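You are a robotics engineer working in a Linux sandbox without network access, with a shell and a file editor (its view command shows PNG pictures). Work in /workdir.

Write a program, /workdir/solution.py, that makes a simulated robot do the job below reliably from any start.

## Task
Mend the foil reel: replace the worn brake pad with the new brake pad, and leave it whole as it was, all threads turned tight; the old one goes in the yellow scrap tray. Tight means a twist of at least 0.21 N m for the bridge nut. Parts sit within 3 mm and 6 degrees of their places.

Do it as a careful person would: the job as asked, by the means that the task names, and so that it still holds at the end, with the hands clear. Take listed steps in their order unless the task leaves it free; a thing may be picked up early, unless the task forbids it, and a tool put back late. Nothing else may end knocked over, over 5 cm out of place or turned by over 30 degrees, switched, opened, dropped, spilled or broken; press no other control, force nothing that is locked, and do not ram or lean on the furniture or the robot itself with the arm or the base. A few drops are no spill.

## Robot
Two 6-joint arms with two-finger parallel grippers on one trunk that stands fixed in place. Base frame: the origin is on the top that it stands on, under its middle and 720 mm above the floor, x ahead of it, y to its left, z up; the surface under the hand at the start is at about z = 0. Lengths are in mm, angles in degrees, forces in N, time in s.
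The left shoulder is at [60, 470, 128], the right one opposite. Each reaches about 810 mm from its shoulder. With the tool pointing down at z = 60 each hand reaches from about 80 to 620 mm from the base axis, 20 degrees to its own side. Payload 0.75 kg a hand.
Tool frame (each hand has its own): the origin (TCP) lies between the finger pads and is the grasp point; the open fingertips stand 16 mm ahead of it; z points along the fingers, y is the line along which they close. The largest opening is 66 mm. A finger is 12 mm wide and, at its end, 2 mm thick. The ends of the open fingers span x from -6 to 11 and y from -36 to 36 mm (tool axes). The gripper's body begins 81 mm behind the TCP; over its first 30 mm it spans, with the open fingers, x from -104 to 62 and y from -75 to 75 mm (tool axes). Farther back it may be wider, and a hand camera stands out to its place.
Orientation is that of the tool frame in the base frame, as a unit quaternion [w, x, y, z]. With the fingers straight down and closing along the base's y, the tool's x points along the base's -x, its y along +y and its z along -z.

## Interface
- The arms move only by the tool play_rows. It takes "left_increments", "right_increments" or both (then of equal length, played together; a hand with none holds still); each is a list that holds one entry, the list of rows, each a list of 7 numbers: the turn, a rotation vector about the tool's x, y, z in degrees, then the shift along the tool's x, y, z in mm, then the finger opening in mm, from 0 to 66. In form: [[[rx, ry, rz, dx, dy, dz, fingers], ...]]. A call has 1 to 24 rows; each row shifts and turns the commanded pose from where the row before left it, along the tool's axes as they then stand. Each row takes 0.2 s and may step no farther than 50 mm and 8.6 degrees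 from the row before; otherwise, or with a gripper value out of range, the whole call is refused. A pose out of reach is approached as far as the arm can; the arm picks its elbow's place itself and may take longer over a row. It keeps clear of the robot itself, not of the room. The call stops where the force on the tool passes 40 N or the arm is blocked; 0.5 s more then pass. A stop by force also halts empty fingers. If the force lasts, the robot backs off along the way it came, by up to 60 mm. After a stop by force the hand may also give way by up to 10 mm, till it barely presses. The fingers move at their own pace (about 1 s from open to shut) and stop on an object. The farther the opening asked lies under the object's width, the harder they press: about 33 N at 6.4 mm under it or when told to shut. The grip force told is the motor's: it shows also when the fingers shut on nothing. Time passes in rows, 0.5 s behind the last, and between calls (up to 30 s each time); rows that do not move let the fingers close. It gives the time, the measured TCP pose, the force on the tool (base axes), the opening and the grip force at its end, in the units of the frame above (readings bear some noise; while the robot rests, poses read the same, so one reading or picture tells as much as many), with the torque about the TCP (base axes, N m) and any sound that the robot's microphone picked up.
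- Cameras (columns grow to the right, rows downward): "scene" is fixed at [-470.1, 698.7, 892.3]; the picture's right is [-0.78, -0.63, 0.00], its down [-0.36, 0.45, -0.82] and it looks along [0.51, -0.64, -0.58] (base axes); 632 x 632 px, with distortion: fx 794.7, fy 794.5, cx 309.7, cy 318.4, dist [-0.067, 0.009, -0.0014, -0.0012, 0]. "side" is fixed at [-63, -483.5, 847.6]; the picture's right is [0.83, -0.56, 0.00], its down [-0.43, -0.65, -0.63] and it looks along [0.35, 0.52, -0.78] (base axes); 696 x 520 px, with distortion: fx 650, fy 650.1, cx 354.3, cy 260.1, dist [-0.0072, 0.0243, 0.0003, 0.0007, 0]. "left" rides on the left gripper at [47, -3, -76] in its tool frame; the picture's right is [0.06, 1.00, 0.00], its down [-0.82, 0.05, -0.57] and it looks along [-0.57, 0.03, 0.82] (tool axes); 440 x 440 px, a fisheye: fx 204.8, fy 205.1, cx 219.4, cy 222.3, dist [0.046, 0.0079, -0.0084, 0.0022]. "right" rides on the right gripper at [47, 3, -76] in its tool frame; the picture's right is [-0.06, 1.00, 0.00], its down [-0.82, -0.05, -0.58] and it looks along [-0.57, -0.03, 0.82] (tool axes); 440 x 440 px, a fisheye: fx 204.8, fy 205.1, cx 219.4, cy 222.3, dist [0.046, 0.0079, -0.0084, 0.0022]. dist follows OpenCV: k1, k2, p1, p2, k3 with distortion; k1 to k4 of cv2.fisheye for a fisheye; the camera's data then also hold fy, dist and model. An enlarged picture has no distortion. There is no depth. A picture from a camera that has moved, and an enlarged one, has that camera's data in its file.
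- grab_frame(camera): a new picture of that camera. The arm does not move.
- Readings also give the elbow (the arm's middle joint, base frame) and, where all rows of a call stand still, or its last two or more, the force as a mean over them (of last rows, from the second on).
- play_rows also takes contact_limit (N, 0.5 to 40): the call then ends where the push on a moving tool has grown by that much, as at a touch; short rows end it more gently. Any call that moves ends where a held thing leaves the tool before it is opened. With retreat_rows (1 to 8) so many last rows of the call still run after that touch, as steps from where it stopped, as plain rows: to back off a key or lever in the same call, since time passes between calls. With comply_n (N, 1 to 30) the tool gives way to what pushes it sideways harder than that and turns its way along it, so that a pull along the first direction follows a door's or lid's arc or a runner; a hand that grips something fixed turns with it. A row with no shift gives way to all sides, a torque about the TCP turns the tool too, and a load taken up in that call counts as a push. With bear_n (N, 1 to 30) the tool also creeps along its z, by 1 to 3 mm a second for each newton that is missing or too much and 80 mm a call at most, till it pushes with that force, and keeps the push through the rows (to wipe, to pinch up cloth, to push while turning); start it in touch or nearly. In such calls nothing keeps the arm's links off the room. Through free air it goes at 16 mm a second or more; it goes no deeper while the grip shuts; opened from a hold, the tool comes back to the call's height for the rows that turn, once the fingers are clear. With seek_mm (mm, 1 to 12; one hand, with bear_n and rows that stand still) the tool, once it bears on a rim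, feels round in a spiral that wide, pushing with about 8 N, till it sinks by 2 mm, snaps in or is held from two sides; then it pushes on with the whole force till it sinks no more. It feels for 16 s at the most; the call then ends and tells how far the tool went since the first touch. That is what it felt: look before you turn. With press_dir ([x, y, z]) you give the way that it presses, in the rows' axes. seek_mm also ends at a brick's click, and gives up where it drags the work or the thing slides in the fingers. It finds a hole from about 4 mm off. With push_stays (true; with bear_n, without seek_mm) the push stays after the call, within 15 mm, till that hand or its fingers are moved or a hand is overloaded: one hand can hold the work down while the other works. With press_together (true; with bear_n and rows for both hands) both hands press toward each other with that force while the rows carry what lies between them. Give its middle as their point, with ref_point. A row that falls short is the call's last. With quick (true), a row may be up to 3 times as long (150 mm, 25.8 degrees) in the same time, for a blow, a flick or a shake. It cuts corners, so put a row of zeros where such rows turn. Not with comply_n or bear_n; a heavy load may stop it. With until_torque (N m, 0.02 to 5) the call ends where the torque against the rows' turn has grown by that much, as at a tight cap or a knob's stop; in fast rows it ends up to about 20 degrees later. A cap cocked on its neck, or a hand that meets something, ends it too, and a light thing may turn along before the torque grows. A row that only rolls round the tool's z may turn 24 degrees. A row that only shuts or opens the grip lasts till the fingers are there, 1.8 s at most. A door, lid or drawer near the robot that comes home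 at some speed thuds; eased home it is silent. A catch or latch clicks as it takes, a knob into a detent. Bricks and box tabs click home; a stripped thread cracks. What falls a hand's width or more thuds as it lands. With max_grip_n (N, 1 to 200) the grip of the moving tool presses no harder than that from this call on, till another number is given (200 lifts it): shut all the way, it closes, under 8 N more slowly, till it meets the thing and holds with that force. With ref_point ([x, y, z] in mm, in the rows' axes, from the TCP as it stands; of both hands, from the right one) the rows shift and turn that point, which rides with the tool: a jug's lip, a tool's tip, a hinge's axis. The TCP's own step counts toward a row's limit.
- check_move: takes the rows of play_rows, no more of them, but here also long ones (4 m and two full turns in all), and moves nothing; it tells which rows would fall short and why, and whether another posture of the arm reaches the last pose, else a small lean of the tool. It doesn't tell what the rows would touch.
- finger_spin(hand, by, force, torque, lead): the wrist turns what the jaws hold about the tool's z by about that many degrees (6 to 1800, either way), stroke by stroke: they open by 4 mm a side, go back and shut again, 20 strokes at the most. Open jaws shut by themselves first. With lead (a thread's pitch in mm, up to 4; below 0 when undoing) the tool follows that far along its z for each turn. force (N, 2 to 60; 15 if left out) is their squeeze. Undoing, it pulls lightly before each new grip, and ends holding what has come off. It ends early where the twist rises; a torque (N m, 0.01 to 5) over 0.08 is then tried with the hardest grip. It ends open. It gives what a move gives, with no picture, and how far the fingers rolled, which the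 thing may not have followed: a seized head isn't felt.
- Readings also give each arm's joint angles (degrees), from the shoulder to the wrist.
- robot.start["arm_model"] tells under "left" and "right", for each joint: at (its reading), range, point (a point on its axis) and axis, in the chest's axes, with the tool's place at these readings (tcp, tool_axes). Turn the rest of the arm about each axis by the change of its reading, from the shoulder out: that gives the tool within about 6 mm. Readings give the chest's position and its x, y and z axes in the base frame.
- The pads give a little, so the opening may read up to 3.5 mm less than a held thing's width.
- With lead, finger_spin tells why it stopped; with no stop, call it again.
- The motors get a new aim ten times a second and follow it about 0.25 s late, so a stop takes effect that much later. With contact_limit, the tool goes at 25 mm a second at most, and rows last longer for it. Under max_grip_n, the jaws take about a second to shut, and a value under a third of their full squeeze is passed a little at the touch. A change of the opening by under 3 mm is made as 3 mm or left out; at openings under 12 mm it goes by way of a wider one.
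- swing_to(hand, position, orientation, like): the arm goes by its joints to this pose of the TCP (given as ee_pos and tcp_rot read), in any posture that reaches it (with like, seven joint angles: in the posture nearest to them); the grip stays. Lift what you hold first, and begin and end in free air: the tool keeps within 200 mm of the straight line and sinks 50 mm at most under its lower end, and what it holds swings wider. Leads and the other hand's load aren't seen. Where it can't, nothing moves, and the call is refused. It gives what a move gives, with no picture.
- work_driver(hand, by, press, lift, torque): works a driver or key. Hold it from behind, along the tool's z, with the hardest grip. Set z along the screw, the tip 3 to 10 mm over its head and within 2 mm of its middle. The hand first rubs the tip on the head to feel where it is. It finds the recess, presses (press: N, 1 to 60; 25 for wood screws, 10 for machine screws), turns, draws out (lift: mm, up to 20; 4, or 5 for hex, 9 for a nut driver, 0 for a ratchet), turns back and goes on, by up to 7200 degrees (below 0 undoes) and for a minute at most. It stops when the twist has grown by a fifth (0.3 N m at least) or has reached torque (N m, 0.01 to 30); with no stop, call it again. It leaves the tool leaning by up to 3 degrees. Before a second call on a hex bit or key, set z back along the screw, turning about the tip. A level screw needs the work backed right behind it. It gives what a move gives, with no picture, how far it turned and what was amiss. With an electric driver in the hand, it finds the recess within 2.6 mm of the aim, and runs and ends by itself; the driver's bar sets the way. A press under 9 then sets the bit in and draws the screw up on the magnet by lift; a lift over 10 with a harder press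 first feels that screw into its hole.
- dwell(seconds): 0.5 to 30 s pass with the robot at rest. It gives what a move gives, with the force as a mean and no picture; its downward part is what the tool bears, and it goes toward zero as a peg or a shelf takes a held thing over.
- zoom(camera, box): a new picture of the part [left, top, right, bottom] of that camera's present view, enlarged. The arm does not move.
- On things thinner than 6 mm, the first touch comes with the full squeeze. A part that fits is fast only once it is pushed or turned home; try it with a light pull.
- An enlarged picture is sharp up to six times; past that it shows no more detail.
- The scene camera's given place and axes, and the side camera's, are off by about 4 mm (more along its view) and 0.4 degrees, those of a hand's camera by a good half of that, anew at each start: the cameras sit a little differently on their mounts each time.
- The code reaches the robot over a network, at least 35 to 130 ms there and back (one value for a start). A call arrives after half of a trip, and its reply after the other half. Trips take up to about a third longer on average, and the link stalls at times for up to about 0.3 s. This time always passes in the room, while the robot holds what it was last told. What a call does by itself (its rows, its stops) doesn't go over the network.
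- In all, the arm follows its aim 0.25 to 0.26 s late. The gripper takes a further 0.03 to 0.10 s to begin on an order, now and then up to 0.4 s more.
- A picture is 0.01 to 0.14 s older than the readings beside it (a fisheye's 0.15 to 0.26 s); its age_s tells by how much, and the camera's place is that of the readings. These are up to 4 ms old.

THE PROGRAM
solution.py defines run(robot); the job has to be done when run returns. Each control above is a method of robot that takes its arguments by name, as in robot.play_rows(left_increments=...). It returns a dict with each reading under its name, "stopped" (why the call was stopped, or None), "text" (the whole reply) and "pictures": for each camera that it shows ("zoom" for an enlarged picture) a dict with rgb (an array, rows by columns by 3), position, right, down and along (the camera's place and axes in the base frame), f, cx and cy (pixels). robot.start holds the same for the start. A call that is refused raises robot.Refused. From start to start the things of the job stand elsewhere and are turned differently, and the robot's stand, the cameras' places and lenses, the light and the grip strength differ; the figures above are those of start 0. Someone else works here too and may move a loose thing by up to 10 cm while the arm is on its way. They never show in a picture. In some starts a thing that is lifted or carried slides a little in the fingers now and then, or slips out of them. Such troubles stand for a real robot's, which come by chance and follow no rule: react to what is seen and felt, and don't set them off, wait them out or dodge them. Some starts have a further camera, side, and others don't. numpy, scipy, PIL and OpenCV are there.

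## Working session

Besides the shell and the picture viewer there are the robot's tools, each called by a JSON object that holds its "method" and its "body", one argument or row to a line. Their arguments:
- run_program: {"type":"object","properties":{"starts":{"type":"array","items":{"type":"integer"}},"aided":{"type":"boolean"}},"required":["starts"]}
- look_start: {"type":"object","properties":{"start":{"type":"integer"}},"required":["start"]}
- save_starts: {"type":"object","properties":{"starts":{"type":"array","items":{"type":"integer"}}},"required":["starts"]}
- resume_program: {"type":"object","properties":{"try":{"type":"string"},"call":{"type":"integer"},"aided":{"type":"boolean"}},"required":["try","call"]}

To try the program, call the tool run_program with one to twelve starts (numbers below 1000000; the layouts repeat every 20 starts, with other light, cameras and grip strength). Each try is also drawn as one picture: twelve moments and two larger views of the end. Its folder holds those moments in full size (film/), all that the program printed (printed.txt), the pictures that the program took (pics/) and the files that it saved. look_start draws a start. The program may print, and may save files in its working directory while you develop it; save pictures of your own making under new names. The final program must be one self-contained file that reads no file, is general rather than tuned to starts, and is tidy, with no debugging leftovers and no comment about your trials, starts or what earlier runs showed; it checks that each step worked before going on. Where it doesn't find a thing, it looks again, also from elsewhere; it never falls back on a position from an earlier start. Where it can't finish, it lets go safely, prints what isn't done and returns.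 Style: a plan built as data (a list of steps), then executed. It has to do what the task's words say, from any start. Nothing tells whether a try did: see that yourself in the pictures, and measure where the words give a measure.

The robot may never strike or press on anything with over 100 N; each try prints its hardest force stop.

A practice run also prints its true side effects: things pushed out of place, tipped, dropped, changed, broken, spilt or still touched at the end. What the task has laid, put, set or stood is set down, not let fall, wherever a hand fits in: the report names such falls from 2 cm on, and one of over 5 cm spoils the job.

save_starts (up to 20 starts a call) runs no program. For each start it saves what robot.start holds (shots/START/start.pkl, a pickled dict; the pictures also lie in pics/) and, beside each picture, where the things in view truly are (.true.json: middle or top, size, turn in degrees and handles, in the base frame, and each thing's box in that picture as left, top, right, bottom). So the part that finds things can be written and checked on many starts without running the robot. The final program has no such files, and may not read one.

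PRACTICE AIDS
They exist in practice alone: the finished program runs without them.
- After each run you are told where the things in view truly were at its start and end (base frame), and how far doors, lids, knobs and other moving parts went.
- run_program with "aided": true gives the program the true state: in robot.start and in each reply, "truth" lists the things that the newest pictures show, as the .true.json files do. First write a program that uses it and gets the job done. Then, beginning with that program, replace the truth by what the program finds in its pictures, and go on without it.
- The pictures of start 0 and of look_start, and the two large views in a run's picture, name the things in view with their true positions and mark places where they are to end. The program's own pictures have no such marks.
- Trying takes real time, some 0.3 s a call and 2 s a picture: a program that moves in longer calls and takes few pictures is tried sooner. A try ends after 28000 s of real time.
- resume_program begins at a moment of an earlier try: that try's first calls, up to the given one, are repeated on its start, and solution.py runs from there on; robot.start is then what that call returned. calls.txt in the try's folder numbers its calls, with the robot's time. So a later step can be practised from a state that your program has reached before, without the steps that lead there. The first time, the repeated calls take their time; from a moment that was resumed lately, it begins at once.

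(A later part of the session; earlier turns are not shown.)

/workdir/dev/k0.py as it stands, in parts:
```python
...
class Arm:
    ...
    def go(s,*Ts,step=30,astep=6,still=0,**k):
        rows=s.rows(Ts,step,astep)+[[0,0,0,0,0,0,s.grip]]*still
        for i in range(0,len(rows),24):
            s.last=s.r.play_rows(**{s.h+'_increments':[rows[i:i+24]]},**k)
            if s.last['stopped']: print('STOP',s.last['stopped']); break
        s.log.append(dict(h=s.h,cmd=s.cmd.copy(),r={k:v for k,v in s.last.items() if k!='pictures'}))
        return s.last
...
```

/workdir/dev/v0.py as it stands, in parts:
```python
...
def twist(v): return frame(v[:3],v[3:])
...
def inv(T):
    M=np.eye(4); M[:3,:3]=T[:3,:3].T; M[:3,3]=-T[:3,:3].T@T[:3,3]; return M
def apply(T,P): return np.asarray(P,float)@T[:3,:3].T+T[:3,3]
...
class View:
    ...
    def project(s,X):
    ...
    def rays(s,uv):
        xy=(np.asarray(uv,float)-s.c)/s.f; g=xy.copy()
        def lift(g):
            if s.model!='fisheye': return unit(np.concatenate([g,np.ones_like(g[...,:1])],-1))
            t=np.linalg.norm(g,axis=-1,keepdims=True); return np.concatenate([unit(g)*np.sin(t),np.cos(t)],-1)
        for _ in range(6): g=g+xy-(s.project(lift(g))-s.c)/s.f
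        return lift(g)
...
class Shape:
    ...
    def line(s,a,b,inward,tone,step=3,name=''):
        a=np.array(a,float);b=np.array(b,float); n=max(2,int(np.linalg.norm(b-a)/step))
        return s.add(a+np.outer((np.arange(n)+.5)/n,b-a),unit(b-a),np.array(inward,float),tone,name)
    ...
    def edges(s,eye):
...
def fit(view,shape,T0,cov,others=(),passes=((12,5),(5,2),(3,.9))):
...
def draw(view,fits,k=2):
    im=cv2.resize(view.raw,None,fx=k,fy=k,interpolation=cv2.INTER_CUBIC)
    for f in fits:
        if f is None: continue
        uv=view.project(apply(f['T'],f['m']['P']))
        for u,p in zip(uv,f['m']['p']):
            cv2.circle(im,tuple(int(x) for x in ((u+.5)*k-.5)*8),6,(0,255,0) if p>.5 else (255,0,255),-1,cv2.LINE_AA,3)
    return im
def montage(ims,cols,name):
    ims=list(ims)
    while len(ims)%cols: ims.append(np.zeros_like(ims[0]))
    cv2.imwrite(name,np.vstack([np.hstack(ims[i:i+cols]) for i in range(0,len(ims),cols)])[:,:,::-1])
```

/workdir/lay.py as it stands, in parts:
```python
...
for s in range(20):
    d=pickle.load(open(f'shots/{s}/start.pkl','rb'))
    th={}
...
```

View /workdir/pics/a.png

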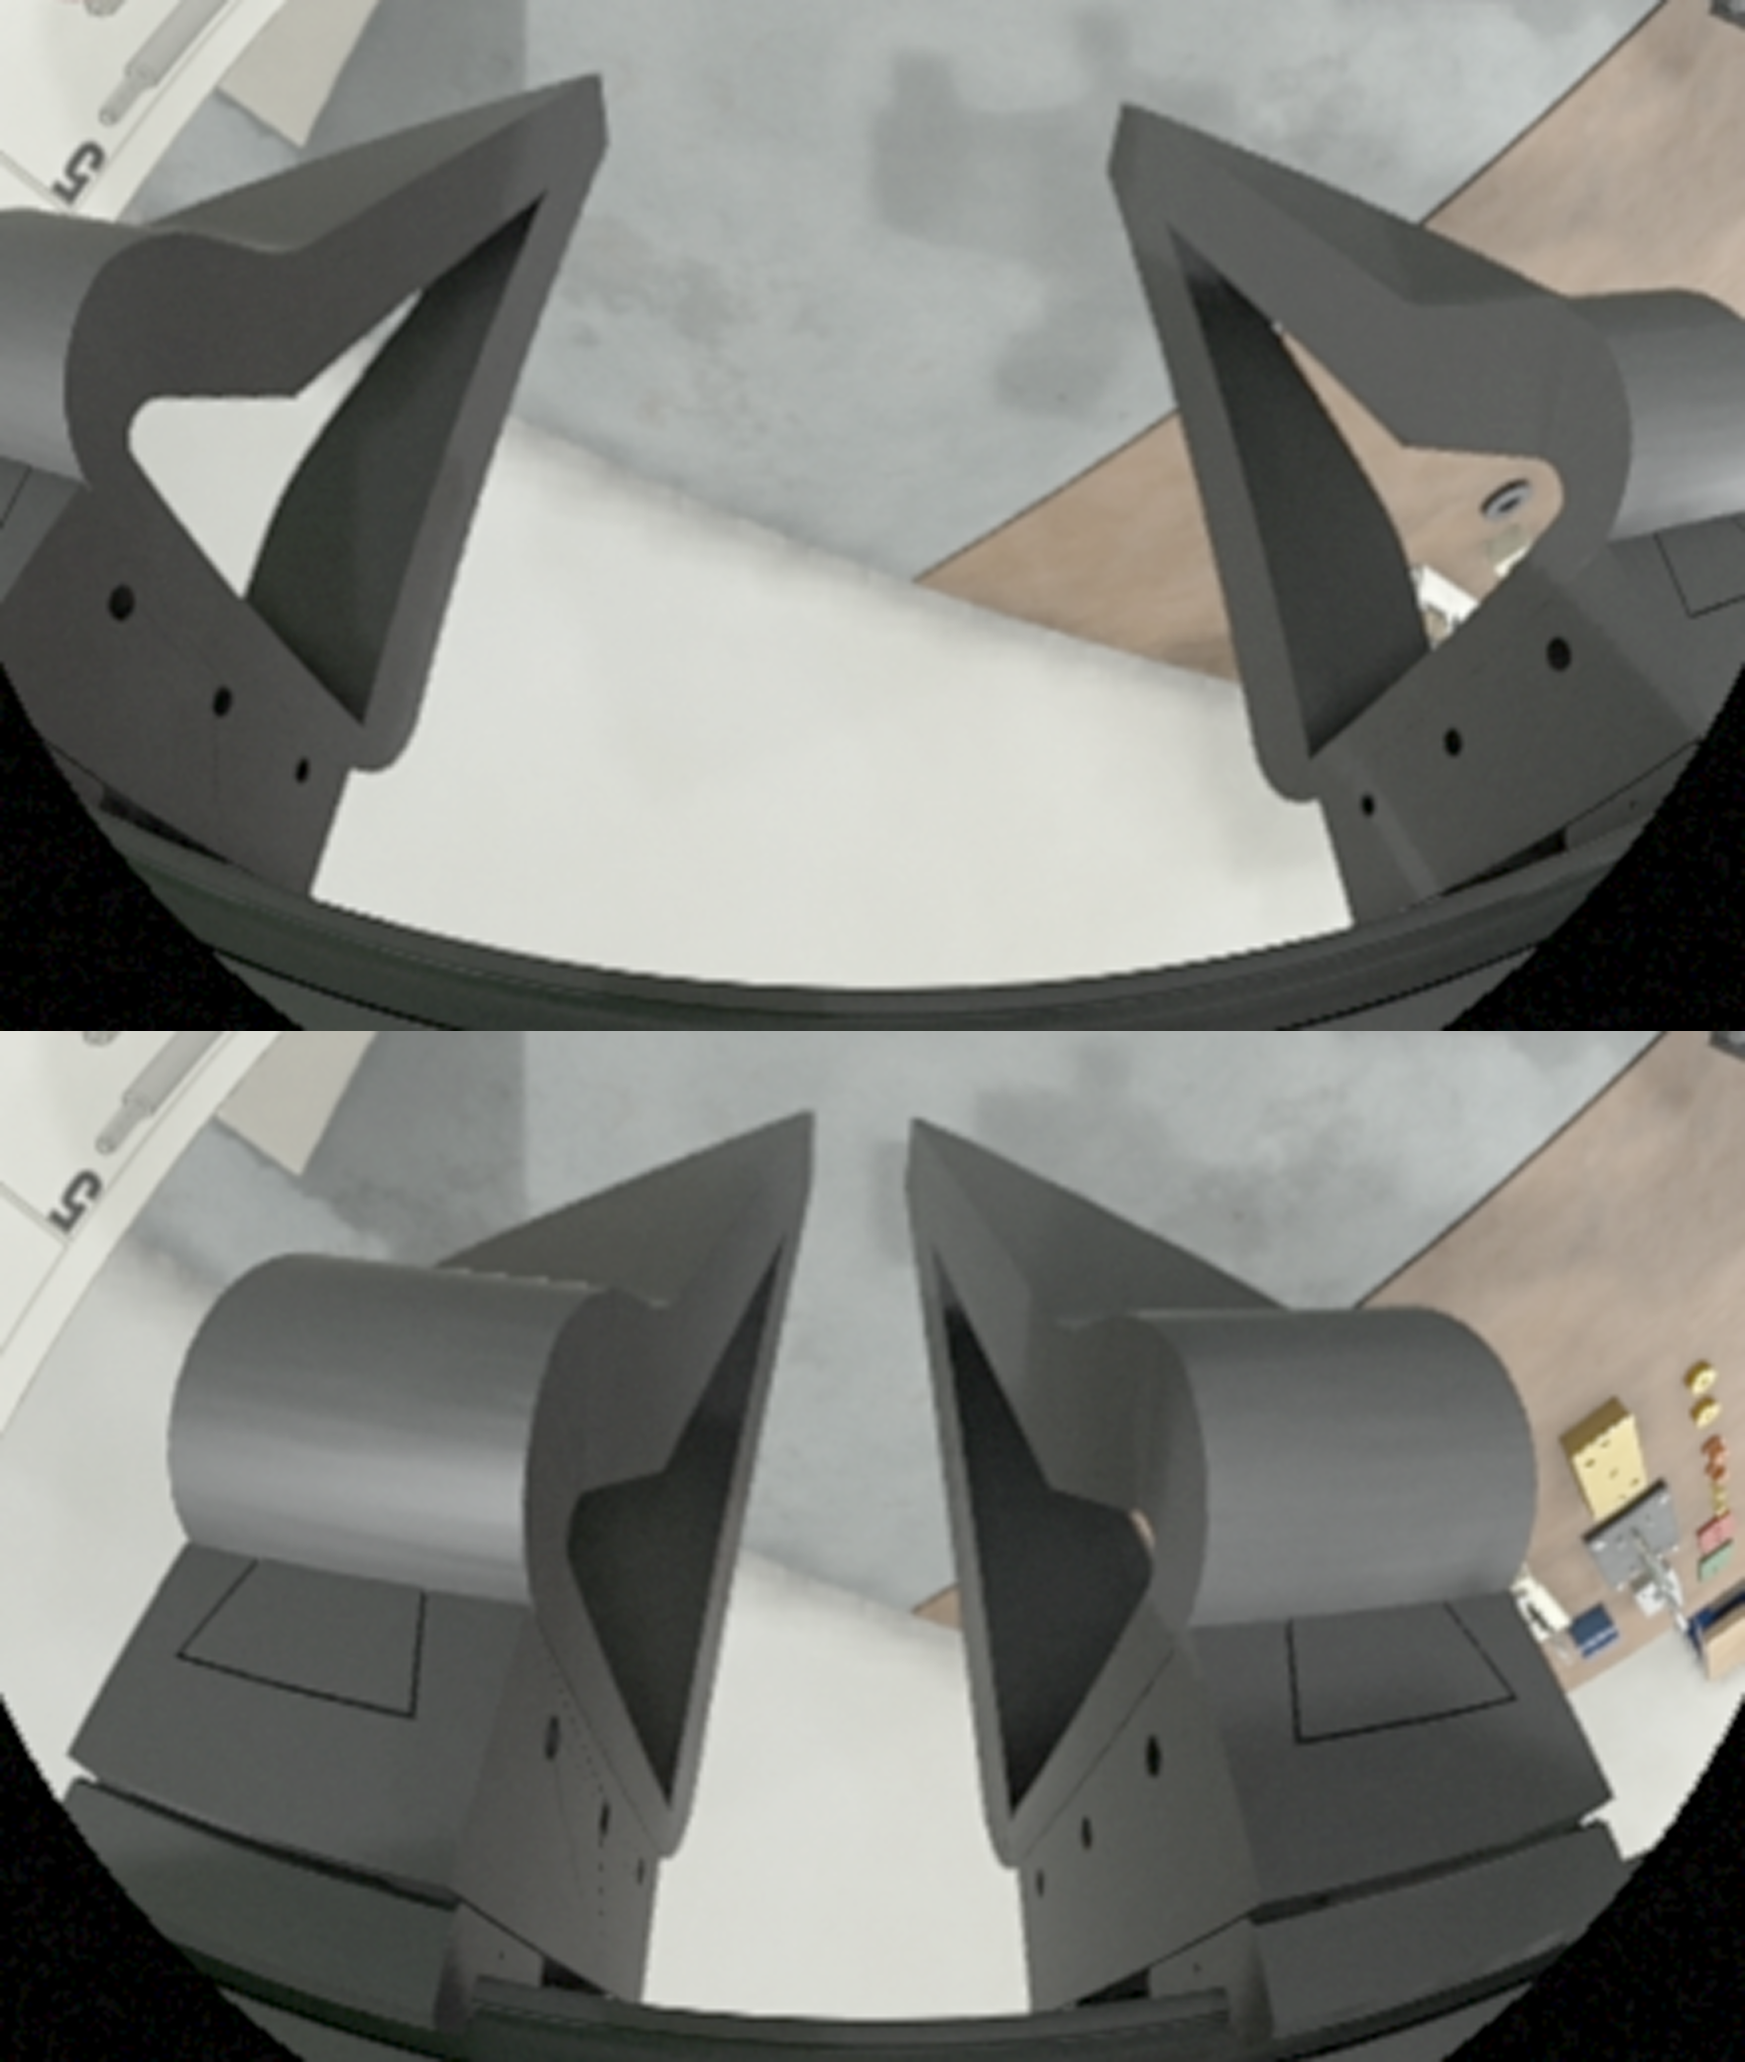

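```bash
cd /workdir; cat > dev/fing2.py <<'E'
import sys,pickle; sys.path.insert(0,'dev')
from v0 import *; from k0 import pose
from scipy.optimize import least_squares
L=pickle.load(open('runs/006_start1/log.pkl','rb'))['log']
L=[l for l in L if 'pics' in l and l['h']=='left']
v=View(L[0]['pics']['left'])
M=twist([46.891,-2.791,-75.288,-28.084,-26.437,83.679])
pts={'tipA':[(604,73),(1133,102),(821,1120),(921,1127)],
'tipB':[(614,146),(1117,173),(820,1190),(912,1197)],
'notch':[(352,776),(1330,805),(666,1875),(1026,1884)],
'holeTop':[(550,193),(1178,226),(792,1245),(942,1255)],
'holeBot':[(367,730),(1323,765),(677,1825),(1021,1828)],
'holeKnee':[(299,401),(1416,449),(670,1483),(1057,1499)],
'dot1':[(122,608),(1572,659),(557,1751),(1163,1771)],
'dot2':[(225,707),(1465,748),(609,1836),(1095,1848)],
'dot3':[(305,776),(1379,811),(646,1886),(1049,1898)],
'knuckleIn':[(90,495),(1620,545),(535,1620),(1197,1641)],
'knee':[(295,254),(1428,305),(676,1316),(1080,1337)],
'innerEnd':[(420,725),(1263,750),(692,1830),(996,1838)],
}
def px(p,j): return (np.array(p)-[0,1040*(j//2)]+.5)/4-.5+[0,160]
def place(X,j): return np.array([X[0],(X[1]+(65.9,11.9)[j//2]/2)*(-1,1)[j%2],X[2]])
def res(x):
    C=inv(M@twist(x[:6])); r=[x[:6]/[2,2,2,.25,.25,.25]*.3]
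    for i,(k,uv) in enumerate(pts.items()):
        for j in range(4): r.append(v.project(apply(C,place(x[6+3*i:9+3*i],j)))-px(uv[j],j))
    return np.concatenate(r)
s=least_squares(res,np.r_[np.zeros(6),np.tile([0,1,-20],len(pts))]); print(s.x[:6].round(2),np.std(s.fun),(M@twist(s.x[:6]))[:3,3]-M[:3,3])
for i,k in enumerate(pts): print(k,s.x[6+3*i:9+3*i].round(2))
C=M@twist(s.x[:6])
def back(p,j,ax,val):
    d=C[:3,:3]@v.rays(px(p,j)); X=C[:3,3]+d*(val-C[ax,3])/d[ax]; X[1]=abs(X[1])-(65.9,11.9)[j//2]/2; return X.round(1)
print('knuckle outer',back((190,1555),2,0,s.x[6+27]),back((1530,1605),3,0,s.x[6+27]))
# outer edge line by planes
def plane(p,q,j):
    n=np.cross(C[:3,:3]@v.rays(px(p,j)),C[:3,:3]@v.rays(px(q,j))); d=-n@C[:3,3]; sg=(-1,1)[j%2]; o=(65.9,11.9)[j//2]/2
    return np.array([n[0],n[1]*sg,n[2],d+n[1]*sg*o])/np.linalg.norm(n)
P=np.array([plane((590,76),(160,218),0),plane((1145,106),(1580,297),1),plane((810,1122),(442,1276),2),plane((930,1131),(1295,1318),3)])
for z in (16,0,-20,-40): print('outer',z,np.linalg.lstsq(P[:,:2],-P[:,3]-P[:,2]*z,rcond=None)[0].round(1))
P=np.array([plane((280,1266),(600,1298),2),plane((1150,1322),(1430,1318),3)]);print('knuckle top plane',P.round(3))
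print('rail',back((880,996),0,2,-81),back((880,996),0,0,-25),back((880,996),0,0,-15))
E
python3 dev/fing2.py
```

```text
[ 1.28  0.06  0.04 -0.    0.04  0.01] 0.7111059639238019 [-1.99822199e-04  1.27835121e+00 -1.27240516e-03]
tipA [ 7.12  0.14 16.65]
tipB [-2.76 -0.08 16.44]
notch [-20.04   7.83 -58.29]
holeTop [ 0.34  2.09 -1.27]
holeBot [-18.8    7.41 -54.38]
holeKnee [  9.07   5.91 -42.64]
dot1 [ 10.58   7.98 -61.11]
dot2 [ -1.48   7.94 -61.1 ]
dot3 [-13.43   7.87 -61.07]
knuckleIn [ 17.27   8.02 -58.06]
knee [ 17.2    6.29 -36.64]
innerEnd [-28.9    7.65 -50.5 ]
knuckle outer [ 17.3  27.1 -58. ] [ 17.3  27.6 -58.1]
outer 16 [7.3 0.6]
outer 0 [10.6  7.5]
outer -20 [14.8 16.1]
outer -40 [18.9 24.7]
knuckle top plane [[-0.795  0.041 -0.605 -8.056]
 [-0.793  0.049 -0.607 -8.184]]
rail [116.1 -27.3 -81. ] [-25.  -30.1 -69.4] [-15.  -30.7 -70.2]
```

```bash
cd /workdir; cat > dev/fing3.py <<'E'
import sys,pickle; sys.path.insert(0,'dev')
from v0 import *; from k0 import pose
from scipy.optimize import least_squares
MOUNT={'left':twist([46.891,-2.791,-75.288,-28.084,-26.437,83.679]),'right':twist([46.853,2.216,-75.648,-26.884,-28.538,90.251])}
def finger(x,opening):
    S=Shape(); A,B,I,O=x[:12].reshape(4,3); K,N=x[12:18].reshape(2,3)
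    for sg in (-1,1):
        f=lambda p:np.array([p[0],sg*(p[1]+opening/2),p[2]])
        S.line(f(A*.85+B*.15),f(B*.85+A*.15),(0,sg,0),'dark',1,'tip')
        S.line(f(B*.97+I*.03),f(I),(0,sg,0),'dark',2,'inner')
        S.line(f(A*.97+O*.03+[0,.5,0]),f(O),(-1,0,0),'dark',2,'outer')
    S.line((x[12],-22,x[13]),(x[12],22,x[13]),(0,0,-1),'dark',2,'rail') if opening>45 else None
    return S
x0=np.array([7.1,.1,16.6,-2.8,0,16.4,-28.9,7.65,-50.5,15.8,18.2,-25, -25,-69.4,0,0,0,0])
views=[]
for s in range(20):
    d=pickle.load(open(f'shots/{s}/start.pkl','rb'))
    for h in ('left','right'): views.append(((s,h),View(d['pictures'][h]),66))
for s in (1,9,6,8):
    for l in pickle.load(open(f'runs/006_start{s}/log.pkl','rb'))['log']:
        if 'pics' in l and l['r'][l['h']+'_opening']>5: views.append(((s,l['h']),View(l['pics'][l['h']]),l['r'][l['h']+'_opening']))
keys=sorted({k for k,_,_ in views})
cov=np.diag(np.array([2,2,2,.3,.3,.3])**2)
x=x0.copy(); D={k:np.zeros(6) for k in keys}
for it in range(2):
    F=[]
    for k,v,o in views:
        f=fit(v,finger(x,o),inv(MOUNT[k[1]]@twist(D[k])),cov,passes=((16,8),(8,3),(3,.9))); F.append(f)
    print([round(f['support'],2) for f in F])
    def res(p):
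        r=[(p[:18]-x0)*.05,p[18:]/np.tile([2,2,2,.2,.2,.2],len(keys))*.5]
        for (k,v,o),f in zip(views,F):
            i=keys.index(k); T=inv(MOUNT[k[1]]@twist(p[18+6*i:24+6*i])); m=f['m']
            S=finger(p[:18],o); E=S.edges(np.zeros(3)); 
            if 'idx' not in f:
                E0=finger(x,o).edges(np.zeros(3)); f['lam']=[(int(e[12]),) for e in m['E']]
                f['idx']=[(int(e[12]),np.argmin(np.linalg.norm(E0[E0[:,12]==e[12],:3]-e[:3],axis=1))/max(1,(E0[:,12]==e[12]).sum()-1)) for e in m['E']]
                f['obs']=v.project(apply(f['T'],m['P']))+m['n']*m['r'][:,None]
            ends=np.array([[e[0,:3],e[-1,:3]] for e in S.e]); ix=np.array(f['idx']); a=ends[ix[:,0].astype(int)]
            P=a[:,0]+(a[:,1]-a[:,0])*ix[:,1:]
            r.append(np.sum((v.project(apply(T,P))-f['obs'])*m['n'],1)*np.sqrt(m['p'])*.5)
        return np.concatenate(r)
    from scipy.sparse import lil_matrix
    p0=np.r_[x,np.concatenate([D[k] for k in keys])]; n=len(res(p0)); sp=lil_matrix((n,len(p0)),dtype=int); sp[:len(p0),:]=np.eye(len(p0)); a=len(p0)
    for (k,v,o),f in zip(views,F):
        c=len(f['m']['p']); i=keys.index(k); sp[a:a+c,:18]=1; sp[a:a+c,18+6*i:24+6*i]=1; a+=c
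    s=least_squares(res,p0,jac_sparsity=sp,max_nfev=25,diff_step=None,tr_options=dict(atol=1e-10,btol=1e-10))
    x=s.x[:18]; D={k:s.x[18+6*i:24+6*i] for i,k in enumerate(keys)}
    print(x.round(2),np.std(s.fun[len(p0):])*2); a=np.array(list(D.values())); print(a.mean(0).round(2),a.std(0).round(2),np.abs(a).max(0).round(2))
montage([draw(views[i][1],[F[i]],1) for i in list(range(8))+list(range(40,48))],4,'pics/a.png')
pickle.dump(D,open('dev/mounts.pkl','wb'))
E
time python3 dev/fing3.py
```

```text
[np.float64(0.86), np.float64(0.83), np.float64(0.86), np.float64(0.84), np.float64(0.68), np.float64(0.82), np.float64(0.75), np.float64(0.82), np.float64(0.67), np.float64(0.67), np.float64(0.85), np.float64(0.73), np.float64(0.62), np.float64(0.71), np.float64(0.84), np.float64(0.72), np.float64(0.82), np.float64(0.7), np.float64(0.83), np.float64(0.73), np.float64(0.72), np.float64(0.8), np.float64(0.73), np.float64(0.73), np.float64(0.84), np.float64(0.72), np.float64(0.86), np.float64(0.73), np.float64(0.69), np.float64(0.73), np.float64(0.76), np.float64(0.85), np.float64(0.75), np.float64(0.64), np.float64(0.72), np.float64(0.86), np.float64(0.78), np.float64(0.56), np.float64(0.84), np.float64(0.53), np.float64(0.68), np.float64(0.71), np.float64(0.84), np.float64(0.73), np.float64(0.86), np.float64(0.84), np.float64(0.85), np.float64(0.82), np.float64(0.68), np.float64(0.73), np.float64(0.85), np.float64(0.82), np.float64(0.81), np.float64(0.81), np.float64(0.85), np.float64(0.81), np.float64(0.72), np.float64(0.73), np.float64(0.85), np.float64(0.83), np.float64(0.62), np.float64(0.68), np.float64(0.85), np.float64(0.82), np.float64(0.65), np.float64(0.62), np.float64(0.85), np.float64(0.73), np.float64(0.84), np.float64(0.83), np.float64(0.85), np.float64(0.78)]
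[  8.62   0.14  16.48  -1.23  -0.13  15.48 -27.02   7.24 -53.64  13.74
  14.28 -10.97  -6.02 -72.21   0.     0.     0.     0.  ] 0.31693541657220736
[ 0.52  0.01 -0.   -0.    0.06  0.  ] [1.36 1.29 2.63 0.16 0.1  0.11] [4.64 3.21 8.04 0.46 0.27 0.29]
[np.float64(0.84), np.float64(0.86), np.float64(0.86), np.float64(0.82), np.float64(0.85), np.float64(0.84), np.float64(0.81), np.float64(0.85), np.float64(0.85), np.float64(0.85), np.float64(0.85), np.float64(0.83), np.float64(0.79), np.float64(0.78), np.float64(0.85), np.float64(0.82), np.float64(0.85), np.float64(0.79), np.float64(0.82), np.float64(0.84), np.float64(0.81), np.float64(0.8), np.float64(0.82), np.float64(0.82), np.float64(0.84), np.float64(0.78), np.float64(0.85), np.float64(0.83), np.float64(0.78), np.float64(0.82), np.float64(0.82), np.float64(0.86), np.float64(0.83), np.float64(0.85), np.float64(0.83), np.float64(0.86), np.float64(0.78), np.float64(0.82), np.float64(0.86), np.float64(0.82), np.float64(0.75), np.float64(0.81), np.float64(0.86), np.float64(0.86), np.float64(0.86), np.float64(0.86), np.float64(0.86), np.float64(0.86), np.float64(0.79), np.float64(0.84), np.float64(0.86), np.float64(0.86), np.float64(0.82), np.float64(0.82), np.float64(0.86), np.float64(0.86), np.float64(0.79), np.float64(0.83), np.float64(0.86), np.float64(0.86), np.float64(0.82), np.float64(0.84), np.float64(0.86), np.float64(0.86), np.float64(0.81), np.float64(0.81), np.float64(0.86), np.float64(0.86), np.float64(0.82), np.float64(0.82), np.float64(0.86), np.float64(0.86)]
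[  8.6    0.13  16.59  -1.39  -0.08  15.95 -24.63   6.5  -48.37  15.12
  19.1  -19.39   3.27 -73.03   0.     0.     0.     0.  ] 0.2439188958701573
[ 0.53  0.02  0.01 -0.    0.06  0.  ] [1.34 1.34 2.53 0.14 0.09 0.13] [4.38 3.39 7.53 0.46 0.26 0.43]
real	0m48.996s
user	0m54.543s
sys	0m0.429s
```

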